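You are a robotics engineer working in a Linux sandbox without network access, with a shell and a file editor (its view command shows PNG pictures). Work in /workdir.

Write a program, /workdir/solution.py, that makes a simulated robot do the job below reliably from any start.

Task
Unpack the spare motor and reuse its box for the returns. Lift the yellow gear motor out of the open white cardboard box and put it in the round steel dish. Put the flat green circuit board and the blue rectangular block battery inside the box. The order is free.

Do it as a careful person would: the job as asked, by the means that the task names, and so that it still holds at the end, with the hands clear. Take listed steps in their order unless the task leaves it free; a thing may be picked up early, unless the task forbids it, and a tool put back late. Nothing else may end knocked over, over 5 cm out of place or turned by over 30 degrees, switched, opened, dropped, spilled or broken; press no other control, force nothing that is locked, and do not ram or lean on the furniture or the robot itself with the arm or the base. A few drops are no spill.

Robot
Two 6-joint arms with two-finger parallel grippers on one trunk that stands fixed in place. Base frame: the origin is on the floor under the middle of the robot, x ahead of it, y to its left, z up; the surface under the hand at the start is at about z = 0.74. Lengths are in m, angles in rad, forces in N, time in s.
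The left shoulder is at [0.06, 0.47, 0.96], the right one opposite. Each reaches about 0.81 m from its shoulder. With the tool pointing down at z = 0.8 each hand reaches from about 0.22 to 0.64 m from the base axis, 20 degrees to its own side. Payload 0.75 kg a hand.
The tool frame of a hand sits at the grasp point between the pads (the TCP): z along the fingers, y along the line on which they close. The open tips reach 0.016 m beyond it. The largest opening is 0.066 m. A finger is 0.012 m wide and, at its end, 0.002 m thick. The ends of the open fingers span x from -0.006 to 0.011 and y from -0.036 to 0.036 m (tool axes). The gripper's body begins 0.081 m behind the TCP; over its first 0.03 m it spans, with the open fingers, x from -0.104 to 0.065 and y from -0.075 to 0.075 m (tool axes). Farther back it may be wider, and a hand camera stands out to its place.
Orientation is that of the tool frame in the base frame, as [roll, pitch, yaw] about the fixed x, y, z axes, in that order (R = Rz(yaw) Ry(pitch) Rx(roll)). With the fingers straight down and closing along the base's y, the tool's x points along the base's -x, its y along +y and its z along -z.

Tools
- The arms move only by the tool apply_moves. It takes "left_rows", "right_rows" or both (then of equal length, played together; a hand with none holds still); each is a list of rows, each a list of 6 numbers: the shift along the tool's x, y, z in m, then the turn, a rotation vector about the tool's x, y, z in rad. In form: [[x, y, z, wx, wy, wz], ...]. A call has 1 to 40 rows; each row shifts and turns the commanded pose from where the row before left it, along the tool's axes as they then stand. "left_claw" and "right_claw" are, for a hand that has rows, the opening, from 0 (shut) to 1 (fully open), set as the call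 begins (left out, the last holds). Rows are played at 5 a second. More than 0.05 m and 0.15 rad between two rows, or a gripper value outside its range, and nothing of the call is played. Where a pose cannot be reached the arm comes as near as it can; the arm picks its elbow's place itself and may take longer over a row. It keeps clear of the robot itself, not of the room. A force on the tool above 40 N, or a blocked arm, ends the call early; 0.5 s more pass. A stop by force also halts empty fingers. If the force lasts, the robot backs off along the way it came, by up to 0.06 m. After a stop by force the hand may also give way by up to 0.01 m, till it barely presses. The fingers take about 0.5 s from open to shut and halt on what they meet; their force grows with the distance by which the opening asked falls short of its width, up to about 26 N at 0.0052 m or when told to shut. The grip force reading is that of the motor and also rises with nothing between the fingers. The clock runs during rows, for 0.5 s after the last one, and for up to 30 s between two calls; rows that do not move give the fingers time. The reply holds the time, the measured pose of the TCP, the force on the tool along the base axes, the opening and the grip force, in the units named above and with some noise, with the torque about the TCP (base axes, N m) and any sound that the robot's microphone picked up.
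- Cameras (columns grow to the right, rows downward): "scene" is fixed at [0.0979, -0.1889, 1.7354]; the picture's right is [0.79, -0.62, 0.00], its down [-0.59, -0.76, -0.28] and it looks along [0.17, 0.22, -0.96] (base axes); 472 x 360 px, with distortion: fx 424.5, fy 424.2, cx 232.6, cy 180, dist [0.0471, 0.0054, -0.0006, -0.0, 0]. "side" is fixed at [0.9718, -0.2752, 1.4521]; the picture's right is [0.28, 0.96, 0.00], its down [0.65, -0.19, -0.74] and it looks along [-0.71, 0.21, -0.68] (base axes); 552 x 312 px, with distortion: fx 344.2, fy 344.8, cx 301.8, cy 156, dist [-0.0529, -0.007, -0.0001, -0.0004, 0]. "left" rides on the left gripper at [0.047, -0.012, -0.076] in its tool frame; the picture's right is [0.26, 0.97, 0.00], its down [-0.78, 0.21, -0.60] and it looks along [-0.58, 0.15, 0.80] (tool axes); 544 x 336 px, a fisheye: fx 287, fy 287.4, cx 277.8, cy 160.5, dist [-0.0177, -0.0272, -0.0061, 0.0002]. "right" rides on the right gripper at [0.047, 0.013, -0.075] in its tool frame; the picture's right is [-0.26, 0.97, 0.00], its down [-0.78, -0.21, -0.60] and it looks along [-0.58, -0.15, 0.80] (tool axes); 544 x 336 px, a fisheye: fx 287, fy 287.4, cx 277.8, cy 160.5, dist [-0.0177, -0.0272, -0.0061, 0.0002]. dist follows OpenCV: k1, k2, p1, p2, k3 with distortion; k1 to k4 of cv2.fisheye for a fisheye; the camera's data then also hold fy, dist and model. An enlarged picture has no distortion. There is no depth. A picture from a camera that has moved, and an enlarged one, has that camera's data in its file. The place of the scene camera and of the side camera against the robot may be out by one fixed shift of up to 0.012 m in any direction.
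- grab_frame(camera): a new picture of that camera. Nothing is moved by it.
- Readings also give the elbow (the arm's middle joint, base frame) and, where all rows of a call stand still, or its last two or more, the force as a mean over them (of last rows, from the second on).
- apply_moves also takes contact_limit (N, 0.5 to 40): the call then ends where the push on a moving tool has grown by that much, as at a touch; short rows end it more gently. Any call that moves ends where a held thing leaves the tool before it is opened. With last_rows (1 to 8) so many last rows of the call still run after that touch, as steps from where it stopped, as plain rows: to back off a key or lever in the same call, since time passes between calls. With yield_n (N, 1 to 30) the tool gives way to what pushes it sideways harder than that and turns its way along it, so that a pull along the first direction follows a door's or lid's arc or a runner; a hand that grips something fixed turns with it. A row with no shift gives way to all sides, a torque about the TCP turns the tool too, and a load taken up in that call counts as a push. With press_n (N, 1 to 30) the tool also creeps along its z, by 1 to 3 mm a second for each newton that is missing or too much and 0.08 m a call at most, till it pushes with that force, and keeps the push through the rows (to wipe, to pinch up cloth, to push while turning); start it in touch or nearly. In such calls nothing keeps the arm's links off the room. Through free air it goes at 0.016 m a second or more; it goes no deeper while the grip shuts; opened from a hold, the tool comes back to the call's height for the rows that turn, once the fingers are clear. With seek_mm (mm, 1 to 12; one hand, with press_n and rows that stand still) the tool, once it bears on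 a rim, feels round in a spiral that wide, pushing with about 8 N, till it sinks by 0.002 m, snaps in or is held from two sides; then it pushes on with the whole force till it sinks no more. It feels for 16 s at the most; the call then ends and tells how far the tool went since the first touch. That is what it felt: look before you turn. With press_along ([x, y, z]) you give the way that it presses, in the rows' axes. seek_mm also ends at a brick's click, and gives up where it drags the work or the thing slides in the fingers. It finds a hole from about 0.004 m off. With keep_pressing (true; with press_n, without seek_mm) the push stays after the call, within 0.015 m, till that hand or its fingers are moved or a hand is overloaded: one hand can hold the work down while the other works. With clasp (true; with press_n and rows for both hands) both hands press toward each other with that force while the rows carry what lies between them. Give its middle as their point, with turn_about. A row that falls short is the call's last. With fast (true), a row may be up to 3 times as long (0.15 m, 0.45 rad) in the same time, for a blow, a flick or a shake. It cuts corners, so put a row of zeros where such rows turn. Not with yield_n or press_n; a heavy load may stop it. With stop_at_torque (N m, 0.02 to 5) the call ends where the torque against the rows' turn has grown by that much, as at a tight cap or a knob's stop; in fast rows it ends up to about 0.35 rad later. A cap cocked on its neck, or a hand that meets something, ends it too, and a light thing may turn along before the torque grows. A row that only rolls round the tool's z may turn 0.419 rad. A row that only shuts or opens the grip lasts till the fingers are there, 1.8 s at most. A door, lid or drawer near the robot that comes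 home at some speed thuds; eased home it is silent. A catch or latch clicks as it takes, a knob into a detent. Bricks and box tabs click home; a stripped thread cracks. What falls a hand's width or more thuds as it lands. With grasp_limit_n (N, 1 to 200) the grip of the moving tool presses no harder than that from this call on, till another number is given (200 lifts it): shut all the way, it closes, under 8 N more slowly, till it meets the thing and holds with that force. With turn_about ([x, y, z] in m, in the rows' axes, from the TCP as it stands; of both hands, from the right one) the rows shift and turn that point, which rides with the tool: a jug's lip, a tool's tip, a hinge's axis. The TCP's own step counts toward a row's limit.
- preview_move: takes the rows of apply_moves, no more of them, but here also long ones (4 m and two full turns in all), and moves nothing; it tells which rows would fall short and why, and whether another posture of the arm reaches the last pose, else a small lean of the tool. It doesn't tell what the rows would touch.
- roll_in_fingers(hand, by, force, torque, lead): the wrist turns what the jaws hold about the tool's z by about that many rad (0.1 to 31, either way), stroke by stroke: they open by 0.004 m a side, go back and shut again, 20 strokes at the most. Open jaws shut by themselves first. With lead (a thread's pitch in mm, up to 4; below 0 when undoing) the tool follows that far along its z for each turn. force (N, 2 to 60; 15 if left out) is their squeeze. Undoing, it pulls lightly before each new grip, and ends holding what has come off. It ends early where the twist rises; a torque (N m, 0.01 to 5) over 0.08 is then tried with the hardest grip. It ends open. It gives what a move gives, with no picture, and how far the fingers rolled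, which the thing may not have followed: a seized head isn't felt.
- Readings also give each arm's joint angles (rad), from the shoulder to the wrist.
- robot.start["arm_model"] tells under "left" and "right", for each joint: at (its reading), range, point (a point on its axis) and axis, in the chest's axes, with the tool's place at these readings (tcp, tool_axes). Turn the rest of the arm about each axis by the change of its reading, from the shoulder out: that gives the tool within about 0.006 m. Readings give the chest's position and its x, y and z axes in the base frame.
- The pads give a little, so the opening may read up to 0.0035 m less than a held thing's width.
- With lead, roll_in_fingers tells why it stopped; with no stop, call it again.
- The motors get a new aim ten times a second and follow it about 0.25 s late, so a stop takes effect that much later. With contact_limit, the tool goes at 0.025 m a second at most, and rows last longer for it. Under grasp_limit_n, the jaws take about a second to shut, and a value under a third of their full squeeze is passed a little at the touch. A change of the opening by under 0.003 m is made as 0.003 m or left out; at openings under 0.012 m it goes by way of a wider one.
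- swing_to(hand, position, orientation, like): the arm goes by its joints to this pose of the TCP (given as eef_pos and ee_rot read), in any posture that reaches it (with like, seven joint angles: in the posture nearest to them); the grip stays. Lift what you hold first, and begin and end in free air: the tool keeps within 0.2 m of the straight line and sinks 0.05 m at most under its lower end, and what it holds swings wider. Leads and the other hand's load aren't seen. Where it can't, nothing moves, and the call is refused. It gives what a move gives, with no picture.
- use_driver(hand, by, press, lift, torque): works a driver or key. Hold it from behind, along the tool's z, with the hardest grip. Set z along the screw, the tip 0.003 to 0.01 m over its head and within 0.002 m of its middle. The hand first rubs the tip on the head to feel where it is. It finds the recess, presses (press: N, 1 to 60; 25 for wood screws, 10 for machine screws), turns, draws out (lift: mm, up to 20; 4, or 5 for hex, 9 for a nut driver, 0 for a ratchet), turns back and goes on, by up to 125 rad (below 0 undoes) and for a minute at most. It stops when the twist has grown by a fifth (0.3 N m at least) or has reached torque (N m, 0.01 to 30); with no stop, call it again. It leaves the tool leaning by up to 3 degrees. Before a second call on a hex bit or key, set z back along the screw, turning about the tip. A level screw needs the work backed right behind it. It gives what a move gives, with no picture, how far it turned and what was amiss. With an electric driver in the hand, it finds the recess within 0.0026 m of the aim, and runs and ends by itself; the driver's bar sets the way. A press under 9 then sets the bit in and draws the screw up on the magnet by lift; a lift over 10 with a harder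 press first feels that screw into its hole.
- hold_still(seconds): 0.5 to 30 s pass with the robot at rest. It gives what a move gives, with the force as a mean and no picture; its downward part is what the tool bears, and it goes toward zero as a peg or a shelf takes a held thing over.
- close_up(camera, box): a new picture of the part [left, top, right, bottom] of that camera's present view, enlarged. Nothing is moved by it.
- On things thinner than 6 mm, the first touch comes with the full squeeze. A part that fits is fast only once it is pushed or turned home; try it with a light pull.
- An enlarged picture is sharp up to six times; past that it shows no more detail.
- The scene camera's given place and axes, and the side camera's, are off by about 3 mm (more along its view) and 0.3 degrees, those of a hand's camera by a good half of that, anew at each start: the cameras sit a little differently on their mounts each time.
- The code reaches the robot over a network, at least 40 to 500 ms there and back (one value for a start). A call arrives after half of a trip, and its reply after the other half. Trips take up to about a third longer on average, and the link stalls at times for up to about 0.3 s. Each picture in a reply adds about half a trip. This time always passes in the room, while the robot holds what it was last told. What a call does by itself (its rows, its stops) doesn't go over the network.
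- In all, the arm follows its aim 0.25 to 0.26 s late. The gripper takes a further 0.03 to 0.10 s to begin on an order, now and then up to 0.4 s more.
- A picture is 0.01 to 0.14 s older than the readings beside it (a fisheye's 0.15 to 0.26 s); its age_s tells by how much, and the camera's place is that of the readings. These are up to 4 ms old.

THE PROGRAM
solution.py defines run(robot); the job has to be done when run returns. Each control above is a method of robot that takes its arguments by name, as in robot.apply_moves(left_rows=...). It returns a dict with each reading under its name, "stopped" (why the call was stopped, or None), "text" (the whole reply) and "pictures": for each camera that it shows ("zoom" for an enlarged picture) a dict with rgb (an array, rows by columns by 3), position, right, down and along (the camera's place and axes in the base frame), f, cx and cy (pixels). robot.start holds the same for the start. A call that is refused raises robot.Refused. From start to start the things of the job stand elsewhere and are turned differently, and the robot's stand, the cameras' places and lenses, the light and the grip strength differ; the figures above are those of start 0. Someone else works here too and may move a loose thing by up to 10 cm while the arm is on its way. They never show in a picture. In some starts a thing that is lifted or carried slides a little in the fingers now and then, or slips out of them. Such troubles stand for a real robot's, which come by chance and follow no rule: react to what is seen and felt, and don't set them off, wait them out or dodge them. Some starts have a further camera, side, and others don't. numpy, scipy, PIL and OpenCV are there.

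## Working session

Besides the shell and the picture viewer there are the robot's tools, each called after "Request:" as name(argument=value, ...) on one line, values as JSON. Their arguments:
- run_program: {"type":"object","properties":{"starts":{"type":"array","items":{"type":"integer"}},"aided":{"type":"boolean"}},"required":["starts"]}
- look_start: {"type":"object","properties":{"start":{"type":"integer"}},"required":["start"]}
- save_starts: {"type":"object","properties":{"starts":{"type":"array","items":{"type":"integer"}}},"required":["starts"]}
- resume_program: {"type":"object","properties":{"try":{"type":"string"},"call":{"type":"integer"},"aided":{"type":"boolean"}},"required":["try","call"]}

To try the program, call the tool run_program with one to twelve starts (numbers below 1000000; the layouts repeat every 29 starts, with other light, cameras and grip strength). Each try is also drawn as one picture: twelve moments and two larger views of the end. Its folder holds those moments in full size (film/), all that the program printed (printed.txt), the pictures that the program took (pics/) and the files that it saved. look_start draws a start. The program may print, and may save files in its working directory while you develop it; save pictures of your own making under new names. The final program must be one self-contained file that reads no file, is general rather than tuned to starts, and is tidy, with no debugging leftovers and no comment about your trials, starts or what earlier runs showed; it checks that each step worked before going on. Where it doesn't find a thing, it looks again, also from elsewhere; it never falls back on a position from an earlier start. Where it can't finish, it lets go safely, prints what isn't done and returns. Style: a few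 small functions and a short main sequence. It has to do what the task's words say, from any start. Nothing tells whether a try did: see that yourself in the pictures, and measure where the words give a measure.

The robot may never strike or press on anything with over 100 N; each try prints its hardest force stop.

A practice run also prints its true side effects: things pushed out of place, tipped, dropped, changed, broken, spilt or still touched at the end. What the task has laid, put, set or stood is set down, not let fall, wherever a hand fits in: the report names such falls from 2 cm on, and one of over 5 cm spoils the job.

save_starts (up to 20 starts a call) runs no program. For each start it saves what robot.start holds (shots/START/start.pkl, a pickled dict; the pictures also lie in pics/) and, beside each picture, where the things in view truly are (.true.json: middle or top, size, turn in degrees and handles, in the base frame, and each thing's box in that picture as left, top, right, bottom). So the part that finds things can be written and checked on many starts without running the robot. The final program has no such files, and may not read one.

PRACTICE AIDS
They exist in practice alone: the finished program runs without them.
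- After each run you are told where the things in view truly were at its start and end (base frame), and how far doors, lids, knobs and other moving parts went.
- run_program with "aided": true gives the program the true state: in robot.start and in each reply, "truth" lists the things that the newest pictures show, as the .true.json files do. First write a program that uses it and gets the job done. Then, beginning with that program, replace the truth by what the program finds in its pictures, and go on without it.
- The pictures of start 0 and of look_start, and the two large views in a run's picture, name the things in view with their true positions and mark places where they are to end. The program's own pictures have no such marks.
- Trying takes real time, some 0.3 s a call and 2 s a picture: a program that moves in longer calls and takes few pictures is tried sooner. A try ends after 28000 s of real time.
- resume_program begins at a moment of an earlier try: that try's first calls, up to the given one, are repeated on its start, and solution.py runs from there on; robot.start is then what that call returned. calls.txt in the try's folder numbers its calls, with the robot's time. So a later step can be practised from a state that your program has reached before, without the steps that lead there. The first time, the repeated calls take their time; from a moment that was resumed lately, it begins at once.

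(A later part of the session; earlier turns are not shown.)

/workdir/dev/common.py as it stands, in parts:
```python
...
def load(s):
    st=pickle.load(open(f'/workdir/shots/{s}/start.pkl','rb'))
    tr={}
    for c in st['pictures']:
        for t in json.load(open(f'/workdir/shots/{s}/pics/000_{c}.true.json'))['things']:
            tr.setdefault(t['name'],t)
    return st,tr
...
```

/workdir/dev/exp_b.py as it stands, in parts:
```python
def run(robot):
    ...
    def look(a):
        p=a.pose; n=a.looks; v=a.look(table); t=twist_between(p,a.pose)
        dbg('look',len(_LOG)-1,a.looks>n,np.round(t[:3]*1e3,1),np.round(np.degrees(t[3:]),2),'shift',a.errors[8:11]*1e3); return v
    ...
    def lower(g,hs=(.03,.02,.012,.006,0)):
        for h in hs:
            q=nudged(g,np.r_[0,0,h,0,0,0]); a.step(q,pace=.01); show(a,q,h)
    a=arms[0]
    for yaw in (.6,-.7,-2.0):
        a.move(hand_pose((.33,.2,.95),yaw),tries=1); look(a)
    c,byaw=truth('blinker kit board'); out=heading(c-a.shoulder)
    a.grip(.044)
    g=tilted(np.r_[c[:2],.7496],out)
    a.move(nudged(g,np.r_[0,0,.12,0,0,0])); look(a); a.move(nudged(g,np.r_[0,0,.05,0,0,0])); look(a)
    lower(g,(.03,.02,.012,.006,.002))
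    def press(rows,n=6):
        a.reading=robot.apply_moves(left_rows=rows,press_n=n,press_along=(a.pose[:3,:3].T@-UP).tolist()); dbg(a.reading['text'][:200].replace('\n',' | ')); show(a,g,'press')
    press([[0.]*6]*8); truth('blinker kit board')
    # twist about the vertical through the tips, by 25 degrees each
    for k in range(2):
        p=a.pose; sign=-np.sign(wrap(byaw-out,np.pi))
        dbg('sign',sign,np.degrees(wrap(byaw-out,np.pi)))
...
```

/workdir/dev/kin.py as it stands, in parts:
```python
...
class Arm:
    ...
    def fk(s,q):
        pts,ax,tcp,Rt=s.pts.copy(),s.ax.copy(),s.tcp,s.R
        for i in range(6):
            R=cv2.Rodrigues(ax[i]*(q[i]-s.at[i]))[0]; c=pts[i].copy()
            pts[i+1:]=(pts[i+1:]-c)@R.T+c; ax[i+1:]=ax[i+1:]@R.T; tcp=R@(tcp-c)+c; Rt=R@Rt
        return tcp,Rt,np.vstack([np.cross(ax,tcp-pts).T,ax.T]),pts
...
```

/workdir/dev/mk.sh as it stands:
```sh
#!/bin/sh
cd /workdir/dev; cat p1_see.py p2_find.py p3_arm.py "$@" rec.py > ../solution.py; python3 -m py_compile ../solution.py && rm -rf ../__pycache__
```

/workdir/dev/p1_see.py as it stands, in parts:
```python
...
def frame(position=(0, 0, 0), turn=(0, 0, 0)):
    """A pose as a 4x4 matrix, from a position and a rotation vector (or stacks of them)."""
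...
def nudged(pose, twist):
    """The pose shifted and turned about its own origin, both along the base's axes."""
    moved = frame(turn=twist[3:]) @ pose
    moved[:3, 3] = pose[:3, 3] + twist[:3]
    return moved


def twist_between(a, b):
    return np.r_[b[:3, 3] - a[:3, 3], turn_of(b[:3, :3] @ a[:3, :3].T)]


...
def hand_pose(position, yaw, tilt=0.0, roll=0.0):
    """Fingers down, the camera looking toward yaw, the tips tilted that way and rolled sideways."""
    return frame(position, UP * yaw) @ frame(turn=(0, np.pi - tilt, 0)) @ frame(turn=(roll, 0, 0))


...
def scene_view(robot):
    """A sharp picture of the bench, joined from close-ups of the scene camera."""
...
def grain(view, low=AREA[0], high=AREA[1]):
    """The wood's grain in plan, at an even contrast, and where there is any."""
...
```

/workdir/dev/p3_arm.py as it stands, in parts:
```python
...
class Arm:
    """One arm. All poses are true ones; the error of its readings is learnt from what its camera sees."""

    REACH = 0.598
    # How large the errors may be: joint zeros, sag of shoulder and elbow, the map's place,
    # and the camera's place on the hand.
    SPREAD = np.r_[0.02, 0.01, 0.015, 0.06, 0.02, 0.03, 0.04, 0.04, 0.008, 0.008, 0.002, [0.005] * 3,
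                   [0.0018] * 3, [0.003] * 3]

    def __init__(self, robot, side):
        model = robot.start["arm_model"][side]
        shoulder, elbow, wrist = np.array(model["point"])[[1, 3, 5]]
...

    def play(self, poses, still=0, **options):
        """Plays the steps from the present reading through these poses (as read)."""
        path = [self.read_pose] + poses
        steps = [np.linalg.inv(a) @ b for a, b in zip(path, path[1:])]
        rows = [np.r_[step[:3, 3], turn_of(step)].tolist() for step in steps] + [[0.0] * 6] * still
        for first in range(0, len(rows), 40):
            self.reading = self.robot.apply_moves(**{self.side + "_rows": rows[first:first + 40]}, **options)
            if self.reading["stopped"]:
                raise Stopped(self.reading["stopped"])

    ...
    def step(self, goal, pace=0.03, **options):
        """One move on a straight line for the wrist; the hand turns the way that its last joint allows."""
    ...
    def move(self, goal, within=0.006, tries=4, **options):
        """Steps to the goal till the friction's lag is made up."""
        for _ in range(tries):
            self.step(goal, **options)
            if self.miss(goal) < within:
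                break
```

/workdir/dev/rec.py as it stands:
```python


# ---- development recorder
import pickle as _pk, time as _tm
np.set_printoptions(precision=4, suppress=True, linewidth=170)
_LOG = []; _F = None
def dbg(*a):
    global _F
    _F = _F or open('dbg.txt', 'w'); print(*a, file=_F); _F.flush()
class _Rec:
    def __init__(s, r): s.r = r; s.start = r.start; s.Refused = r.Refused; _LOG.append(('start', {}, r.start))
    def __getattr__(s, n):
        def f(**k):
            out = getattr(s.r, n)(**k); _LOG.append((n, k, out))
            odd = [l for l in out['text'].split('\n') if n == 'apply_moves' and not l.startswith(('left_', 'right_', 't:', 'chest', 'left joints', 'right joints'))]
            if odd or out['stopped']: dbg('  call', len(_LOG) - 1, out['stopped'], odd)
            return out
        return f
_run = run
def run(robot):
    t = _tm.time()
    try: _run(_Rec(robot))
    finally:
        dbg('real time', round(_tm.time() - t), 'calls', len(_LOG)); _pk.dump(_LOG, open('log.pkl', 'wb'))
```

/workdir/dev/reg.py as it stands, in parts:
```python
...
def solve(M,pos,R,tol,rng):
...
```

```bash
cd /workdir/dev; cat > v3.py <<'E'
import sys
exec(open('p1_see.py').read())
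from common import *
import kin
K=kin.K
for run,h in [a.split(':') for a in sys.argv[1:]]:
    L=pickle.load(open(f'../runs/{run}/log.pkl','rb')); st=L[0][2]; a=kin.Arm(st['arm_model'][h])
    rd=lambda r:frame(r[h+'_eef_pos'],Rotation.from_euler('xyz',r[h+'_ee_rot']).as_rotvec())
    cmd=rd(st); q0=np.array(st[h+'_joint angles'])[K]
    for k,(n,kw,r) in enumerate(L):
        if h+'_rows' not in kw: continue
        for row in kw[h+'_rows']: cmd=cmd@frame(row[:3],row[3:])
        q=np.array(r[h+'_joint angles'])[K]; p,R,J,pts=a.fk(q); m=rd(r); P=np.eye(4); P[:3,:3]=R; P[:3,3]=p
        goal=nudged(P,twist_between(m,cmd)); qc=q.copy()
        for _ in range(8):
            p,R,J2,_=a.fk(qc); P[:3,:3]=R; P[:3,3]=p; qc+=np.linalg.solve(J2.T@J2+1e-6*np.eye(6),J2.T@twist_between(P,goal))
        tau=J.T@np.r_[r[h+'_ft_force'],r[h+'_moment']]
        print(k,' '.join('%5.0f'%v for v in (q-q0)*1e3),'| lag',' '.join('%5.1f'%v for v in (qc-q)*1e3),'| tau',' '.join('%5.2f'%v for v in tau)); q0=q
        if r['stopped']: cmd=m
    print()
print(st['arm_model'][h]); print(a.fk(np.zeros(6)))
E
python3 v3.py 007_start1:left 006_start4:right
```

```text
1  -715  -686   491    12   185  -712 | lag   5.3  -8.1   5.1 -12.7   2.9   4.5 | tau  0.06 -0.11 -4.24  0.04 -2.76  0.06
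14   792   665  -205   -19  -451  1391 | lag   1.0  14.8 -16.4  -1.9   0.1   4.6 | tau -0.36  1.52  5.48 -0.07  3.25  0.03
16    -9    68   -90    26     6 -1248 | lag  -2.8  11.3  -7.3   0.5  -3.0  -6.6 | tau  0.17  1.42  6.05 -0.07  3.24  0.00
18   -14     2    -4    -3    12 -1350 | lag  -1.4  -3.7  -0.7   1.1  -0.3  -6.3 | tau  0.46  1.52  3.25  0.10  1.27 -0.00
21     0     0    -2     0     5    -5 | lag   0.0  -3.3   0.8  -0.3  -6.0  -0.4 | tau  0.15  1.16  2.19 -0.01  1.06  0.02
22  -146   937 -1387    14   -87  1208 | lag  -2.2 -25.2  56.9  -6.1 -40.7   5.1 | tau -0.53  0.86  2.47 -0.07  3.35  0.02
24     0    28   188   -13  -222    35 | lag  -3.2 -18.3  65.8  -1.4 -44.7   2.5 | tau  0.11 -3.47 -2.81  0.10 -1.40 -0.01
25    -2     3    89     6   -54    -4 | lag  -1.3 -33.5  23.5  -1.1 -13.4   1.1 | tau  0.28 -2.56 -5.59  0.03 -4.83 -0.03
26     0    -7   -14    -2    23     0 | lag   0.6 -49.1   8.3  -0.7 -10.8  -0.7 | tau  0.08  6.27  4.27 -0.06  1.53 -0.01
27     0    -3   -36     0    14     0 | lag   1.8 -61.6  30.9   1.8 -23.0  -4.1 | tau -0.85  1.47 -1.71 -0.27 -2.71 -0.05
29     2    -5     2     2    -9    -1 | lag   2.7 -46.4  49.4   2.6 -51.6  -2.0 | tau  0.52  4.70  6.57  0.22  5.13  0.08

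2  -698  -598   463     7   128  -695 | lag   4.7 -11.0   6.7  -6.6   2.2   3.6 | tau  0.23 -0.33 -3.82  0.20 -2.38  0.04
9   791   696  -150   -14  -545  1386 | lag   7.8  14.5 -12.0  -0.1  -3.8  13.9 | tau -0.22  0.91  4.46 -0.14  2.86 -0.04
11     1    16   -14     5   -12 -1306 | lag  -0.2   7.7  -3.2   2.2  -2.3  -3.7 | tau  0.43  0.15  3.25  0.15  2.41 -0.00
13    -7     0     3    -1     0 -1309 | lag  -3.1  -3.1   6.4   3.8   0.5 -12.2 | tau  0.33 -1.00 -2.70  0.33 -1.55  0.09
15     0     0     2     0     0    -1 | lag  -2.4  -3.1   5.0   3.1   0.1  -9.2 | tau -0.08 -1.05 -3.11  0.10 -1.73  0.08
16   241    12    30    -4   -51   937 | lag   4.7  13.6   3.9   4.9  -7.1   7.1 | tau -0.35 -1.70 -0.67 -0.23  0.58 -0.04
17     6    19     0     0    -3    16 | lag   3.7  12.9   0.6   7.3 -10.6   3.1 | tau -0.20  0.13  2.45 -0.09  1.87 -0.01
19     3     2    -2    -2    -4     6 | lag  -0.2  11.5   0.3  10.0  -6.2  -2.0 | tau -0.82 -0.36  1.36 -0.29  1.12  0.01
20    16    96  -145     2    44    13 | lag   1.8   9.8  -4.4  11.7  -0.6   0.7 | tau -0.30  1.45  5.23 -0.22  2.66 -0.06
21     3    30     9     2   -45     3 | lag   0.6   8.5  11.1  13.0  -8.7  -2.8 | tau -0.60 -1.75 -1.71 -0.35 -0.11 -0.05
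22     0    15    28     5   -35    -3 | lag  -1.0   8.9  10.7   9.2  -8.8  -2.1 | tau  0.46 -2.11 -2.03  0.08 -0.20 -0.05
24    -3    16    12     2   -28    -6 | lag  -0.4   9.0  11.7   6.1 -10.7   0.2 | tau  0.38 -2.33 -1.82  0.09  0.01  0.00
25     0     0     7    -5    -9     2 | lag   0.7   8.7   5.5   6.4  -4.2   3.5 | tau  0.29 -2.03 -2.49  0.19 -0.55  0.02
26     0     0     2    -2    -2     5 | lag   1.2   8.0  -0.7   7.8   3.0  -0.6 | tau -0.02 -0.66  0.68 -0.18  0.47 -0.09
27     0    14     0     2   -12     0 | lag   1.9  12.1   2.8   8.2  -4.7  -4.1 | tau  0.02 -1.99 -0.99 -0.14  0.42 -0.06
28     0    23     8     0   -37     0 | lag   2.2  12.5   6.6  10.3  -5.7  -9.2 | tau  0.00 -2.63 -2.47 -0.08 -0.35 -0.02
30     0    22     9     0   -22    -3 | lag   2.2  10.0  10.1  11.9 -10.2  -9.4 | tau -0.41 -2.25 -2.32 -0.06 -0.37  0.11
31     1    21     7     0   -30     0 | lag   1.3   7.1  12.9  13.7 -13.5 -10.8 | tau -0.21 -2.37 -2.15 -0.06 -0.28  0.05
32     0    13    12     0   -31     0 | lag   1.1  12.8   9.5  13.2 -12.6 -11.1 | tau -0.07 -2.84 -2.54 -0.13 -0.34 -0.06
34     0    26     4     0   -30     0 | lag   0.7  13.3   5.9  12.7  -6.4 -11.6 | tau -0.07 -2.74 -2.13 -0.13 -0.15 -0.07
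35     0    19     7     0   -26     0 | lag  -0.2  16.3  -0.3  12.1  -0.1 -12.5 | tau  0.41 -2.75 -2.33  0.05 -0.30 -0.05
36     0    28     0     1   -12     0 | lag  -1.4  13.5  -3.7  13.2  -7.1 -13.9 | tau  0.17 -0.74  1.77  0.11  1.63  0.04
38     2     2     0    -7    -2     7 | lag  -2.1  11.5  -1.6  18.3  -8.2 -18.2 | tau -0.59  0.75  1.20 -0.15  0.27 -0.01
39     0     0     0     4     3    -2 | lag  -2.4  12.3  -2.4  14.3 -10.1 -17.7 | tau  0.08  1.18  2.26 -0.03  0.78 -0.02
40     0     0    -2    -4     2     4 | lag  -3.5  12.7  -2.7  18.5  -9.4 -21.8 | tau -0.28  0.91  1.47 -0.01  0.39  0.02
41     0     0     0     4     2    -2 | lag  -2.7  12.1  -0.6  15.0 -13.6 -18.5 | tau -0.20  0.43  1.77 -0.17  0.65 -0.03
42     0     0    -2    -4     2     3 | lag  -3.5  12.1  -0.1  16.5 -13.9 -20.3 | tau -0.14  0.19  0.56 -0.01  0.14  0.00
43     0     0    -1     6     3    -3 | lag  -3.3  10.8   4.0  12.9 -19.3 -19.6 | tau  0.04  0.52  1.39 -0.07  0.51 -0.03
45     0     0     1    -4    -5     2 | lag  -2.5  10.3   3.1  16.6 -15.1 -19.4 | tau  0.27  0.21  0.35  0.17 -0.10  0.03
46     0     0     0     4     2    -4 | lag  -2.8  10.8   2.4  12.2 -15.9 -16.7 | tau  0.01  0.30  0.51 -0.08 -0.04 -0.03
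48    -3   -11    -1     1    21   -14 | lag  -1.8 -27.8  -0.0   9.5  -1.0  -5.6 | tau  0.25  3.35  1.26 -0.00 -0.59 -0.04
49    -2   -78   -14    -1    75     5 | lag  -0.6 -29.0  -1.8   9.7  -6.9  -0.9 | tau  0.23  3.87  2.51  0.17 -0.08  0.04
50     0   -42   -14     0    45     6 | lag   0.3 -28.2  -4.7  11.3  -2.9  -3.5 | tau -0.68  3.92  2.54 -0.20 -0.14 -0.02
51     0   -39   -16     3    52     1 | lag   3.0 -24.6 -11.4   6.8   5.0  -3.7 | tau -0.14  3.90  2.58 -0.17 -0.15 -0.04
52     2   -43   -47    -7    95     0 | lag   4.0 -41.6 -21.5  10.0  31.6  -6.2 | tau -0.19  0.29  0.93  0.02  0.39  0.00

{'at': [0.69045, 0.05323, 0.0, 1.54601, -0.0007, 1.55317, 0.68818], 'range': [[-3.05433, 3.05433], [-1.81514, 1.22173], [0.0, 0.0], [0.03491, 3.10669], [-3.05433, 3.05433], [-1.8326, 2.19911], [-3.05433, 3.05433]], 'point': [[0.06, -0.47, -0.0481], [0.06, -0.47, 0.0], [0.06, -0.47, 0.0], [0.1181, -0.422, 0.2964], [0.2723, -0.2946, 0.2907], [0.3493, -0.231, 0.2879], [0.3485, -0.2318, 0.1831]], 'axis': [[0.0, 0.0, 1.0], [-0.6369, 0.771, 0.0], [0.0, 0.0, 0.0], [-0.6369, 0.771, 0.0], [0.7707, 0.6366, -0.0284], [-0.6369, 0.7709, -0.0007], [-0.0079, -0.0074, -0.9999]], 'slides': [False, False, False, False, False, False, False], 'tcp': [0.3478, -0.2325, 0.0881], 'tool_axes': [[-1.0, -0.0014, 0.0071], [-0.0015, 1.0, -0.0074], [-0.0071, -0.0074, -0.9999]]}
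(array([ 0.1194, -0.47  ,  1.7598]), array([[ 1.    , -0.0009, -0.0008],
       [ 0.0009,  1.    ,  0.0001],
       [ 0.0008, -0.0001,  1.    ]]), array([[ 0.    ,  0.7998,  0.4998,  0.    ,  0.1998, -0.    ],
       [ 0.0594, -0.    , -0.    , -0.0001, -0.    , -0.0001],
       [-0.    , -0.0594,  0.0001, -0.    ,  0.0001,  0.    ],
       [ 0.    ,  0.    ,  0.    , -0.    ,  0.    , -0.    ],
       [ 0.    ,  1.    ,  1.    , -0.    ,  1.    ,  0.0001],
       [ 1.    ,  0.    ,  0.    ,  1.    , -0.    ,  1.    ]]), array([[ 0.06  , -0.47  ,  0.9119],
       [ 0.06  , -0.47  ,  0.96  ],
       [ 0.1195, -0.47  ,  1.26  ],
       [ 0.1195, -0.47  ,  1.4601],
       [ 0.1195, -0.47  ,  1.56  ],
       [ 0.1194, -0.47  ,  1.6648]]))
```

```bash
cd /workdir/dev
python3 - <<'E'
s=open('p3_arm.py').read()
s=s.replace("def play(self, poses, still=0,","def play(self, poses, still=2,").replace("REACH = 0.598","REACH = 0.585")
open('p3_arm.py','w').write(s)
s=open('exp_b.py').read()
s=s.replace("<.595","<.58").replace("a.move(nudged(g,np.r_[0,0,.12,0,0,0])); look(a); a.move(nudged(g,np.r_[0,0,.05,0,0,0])); look(a)","a.step(g@frame((0,0,-.14))); look(a); a.step(g@frame((0,0,-.08))); look(a); a.step(g@frame((0,0,-.05))); look(a)")
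s=s.replace("q=nudged(g,np.r_[0,0,h,0,0,0]); a.step(q","q=g@frame((0,0,-h)); a.step(q")
open('exp_b.py','w').write(s)
E
./mk.sh exp_b.py
```

```text
(no output)
```

Request:
run_program(starts=[1], aided=true)

```text
start 1: the program ran to its end; ended at 48 s after 45 calls; force stops 0; side effects: none; picture: runs/008_start1/film.png
truly, at the start (base frame, m): gear motor middle [0.373, 0.009, 0.766], turned 19.0 degrees; parts dish top [0.342, 0.34, 0.754], turned -94.0 degrees; blinker kit board middle [0.618, 0.055, 0.746], turned 28.0 degrees; spares box middle [0.37, 0.01, 0.788], turned 19.0 degrees; block battery middle [0.387, -0.262, 0.764], turned -138.0 degrees; soldering iron middle [0.506, 0.236, 0.78], turned -90.0 degrees; steel parts dish middle [0.342, 0.34, 0.761], turned -94.0 degrees; iron stand middle [0.505, 0.222, 0.763], turned -90.0 degrees; foam pad middle [0.37, 0.01, 0.748], turned 19.0 degrees; tin of brass wool middle [0.59, 0.215, 0.755], turned -90.0 degrees; iron cord middle [0.583, 0.325, 0.751]; reel of solder middle [0.607, 0.15, 0.755], turned 150.0 degrees; green rechargeable cell middle [0.496, 0.0, 0.748], turned -90.0 degrees; orange rechargeable cell middle [0.511, 0.0, 0.748], turned -90.0 degrees; blue rechargeable cell middle [0.526, 0.0, 0.748], turned -90.0 degrees; cell tray middle [0.52, 0.0, 0.744], turned -90.0 degrees
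truly, at the end (base frame, m): gear motor middle [0.373, 0.009, 0.766], turned 19.0 degrees; parts dish top [0.342, 0.34, 0.754], turned -94.0 degrees; blinker kit board middle [0.593, 0.073, 0.746], turned 17.0 degrees; spares box middle [0.37, 0.01, 0.788], turned 19.0 degrees; block battery middle [0.387, -0.262, 0.764], turned -138.0 degrees; reel of solder middle [0.607, 0.15, 0.755], turned 150.0 degrees; clogged carbon filter middle [0.723, 0.09, 0.829], turned -90.0 degrees; purple rechargeable cell middle [0.541, 0.0, 0.748], turned -90.0 degrees; blue rechargeable cell middle [0.526, 0.0, 0.748], turned -90.0 degrees; unmarked spare chip middle [0.625, -0.045, 0.75], turned -90.0 degrees; cell tray middle [0.52, 0.0, 0.744], turned -90.0 degrees; chip carrier foam middle [0.625, -0.045, 0.744], turned -90.0 degrees; orange rechargeable cell middle [0.511, 0.0, 0.748], turned -90.0 degrees; fan power key middle [0.71, 0.132, 0.755], slid to -0.0 (shut 0.0, open 0.002); green rechargeable cell middle [0.496, 0.0, 0.748], turned -90.0 degrees; fume fan middle [0.75, 0.09, 0.816], turned -90.0 degrees
truly, parts that move: switch plunger slides from 0 (shut) to 2 (open) mm: -0 at the start, -0 to -0 on the way, -0 at the end; motor axle turns from 0 (shut) to 360 (open) degrees: -0 at the start, -0 to -0 on the way, -0 at the end; heat dial turns from 0 (shut) to 270 (open) degrees: 0 at the start, 0 to 0 on the way, 0 at the end; fan power key slides from 0 (shut) to 2 (open) mm: -0 at the start, -0 to -0 on the way, -0 at the end
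```

```bash
cd /workdir/runs/; cat $(ls -d */ | tail -1)dbg.txt | cut -c1-260
```

```text
look 15 True [-9.   2.2  0.2] [ 1.12 -0.64 -2.89] shift [-5.8026  1.977   0.0876]
look 17 True [1.6 0.7 1.1] [-0.24  0.11 -0.05] shift [-4.3041  1.868  -0.1301]
look 19 True [-0.9 -0.1 -0.5] [ 0.01 -0.14  0.23] shift [-5.6498  1.6207 -0.0895]
  TRUTH blinker kit board [0.618, 0.055, 0.746] 28.0 0 [0.74, 0.752]
tilt 35.52338329811104
look 23 True [ 0.1  2.  -3. ] [ 0.22 -0.08 -0.16] shift [-8.7645  1.7149  0.1495]
look 25 True [0.2 0.1 0.1] [0.01 0.05 0.05] shift [-8.8761  1.5852  0.1589]
look 27 True [ 0.2 -0.1 -0.2] [ 0.03 -0.   -0.02] shift [-8.8476  1.3746  0.1365]
28 0.03 miss [-0.1 -0.8  0.5] [-0.4  0.2  0.2] [-24.3, 17.3, 4.4] 0.0439 0.2
29 0.02 miss [ 0.8  0.3 -0.8] [0.3 0.  0.2] [-25.5, 20.1, 4.2] 0.0439 0.1
30 0.012 miss [-0.8 -0.5  0.4] [-0.   0.  -0.2] [-25.8, 18.7, 5.5] 0.0439 0.1
31 0.006 miss [-0.6 -0.9 -0.2] [-0.   0.  -0.2] [-27.1, 19.6, 4.7] 0.0439 0.0
32 0.002 miss [ 0.8 -1.   0.6] [0.  0.1 0.1] [-27.9, 21.1, 5.4] 0.0439 0.1
t: 38.5 | left_eef_pos: [0.6248, 0.0555, 0.7685] | left_ee_rot: [-3.089, 0.64, 2.576] | left_ft_force: [-15.2, 10.5, 11.2] | left_mean force: [-19.42, 14.46, 9.4] | left_moment: [0.12, 0.34, 0.02] | left_grip_wid
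33 press miss [ 3.6 -2.5  0.1] [-0.7 -0.8  0.1] [-15.2, 10.5, 11.2] 0.0439 0.1
  TRUTH blinker kit board [0.622, 0.052, 0.746] 28.0 0 [0.74, 0.752]
sign -1.0 64.80954090810977
t: 40.2 | left_eef_pos: [0.6263, 0.0533, 0.7691] | left_ee_rot: [-3.091, 0.667, 2.325] | left_ft_force: [-23.1, 14.2, 11.0] | left_moment: [-0.18, -0.32, 0.18] | left_grip_width: 0.0439 | left_finger_force: 0.1 | l
35 twist miss [ 4.6 -4.8  0.1] [ -1.6  -1.7 -14.3] [-23.1, 14.2, 11.0] 0.0439 0.1
  TRUTH blinker kit board [0.621, 0.052, 0.746] 22.0 0 [0.74, 0.752]
sign -1.0 64.80954090810977
  call 37 None ['left hand out of reach, approached as far as the arm can: row 3 (row 3: joint 2 at its end (1 is at the shoulder); short by 0.0 m and 0.035 rad)']
t: 41.4 | left_eef_pos: [0.6254, 0.0537, 0.7694] | left_ee_rot: [-3.095, 0.669, 2.192] | left_ft_force: [-23.2, 12.3, 10.5] | left_moment: [-0.16, -0.29, 0.19] | left_grip_width: 0.0439 | left_finger_force: 0.0 | l
37 twist miss [ 3.6 -4.2  0.1] [ -1.6  -1.6 -21.8] [-23.2, 12.3, 10.5] 0.0439 0.0
  TRUTH blinker kit board [0.62, 0.054, 0.746] 17.0 0 [0.74, 0.752]
t: 43.1 | left_eef_pos: [0.6105, 0.065, 0.7693] | left_ee_rot: [-3.094, 0.692, 2.197] | left_ft_force: [24.5, -14.9, 7.9] | left_moment: [0.04, 0.14, 0.0] | left_grip_width: 0.0439 | left_finger_force: 0.0 | left_j
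39 press miss [-11.6   6.6   0.1] [ -2.7  -2.5 -21.7] [24.5, -14.9, 7.9] 0.0439 0.0
  TRUTH blinker kit board [0.605, 0.064, 0.746] 17.0 0 [0.74, 0.752]
look 41 True [-0.1 -0.3  0.1] [0.02 0.03 0.03] shift [-8.6879  1.114   0.1396]
  TRUTH blinker kit board [0.593, 0.073, 0.746] 17.0 0 [0.74, 0.752]
real time 95 calls 46
```

```bash
cd /workdir/dev
cat > exp_c.py <<'E'


def run(robot):
    arms=[Arm(robot,s) for s in ('left','right')]
    for a in arms: a.move(hand_pose((.25,a.shoulder[1],1.08),0),tries=1)
    scene=scene_view(robot); table=grain(scene)[0]
    for a in arms:
        s=np.sign(a.shoulder[1])
        for p,yaw in (((.30,.30*s,.95),.7*s),((.33,.14*s,.93),-2.0*s),((.40,.17*s,.93),-.6*s)):
            a.step(hand_pose(p,yaw)); q=a.pose; n=a.looks; a.look(table); t=twist_between(q,a.pose)
            dbg('look',len(_LOG)-1,a.looks>n,np.round(t[:3]*1e3,1),np.round(np.degrees(t[3:]),2),'shift',a.errors[8:11]*1e3)
        a.step(hand_pose((.25,a.shoulder[1],1.08),0))
E
./mk.sh exp_c.py
```

```text
(no output)
```

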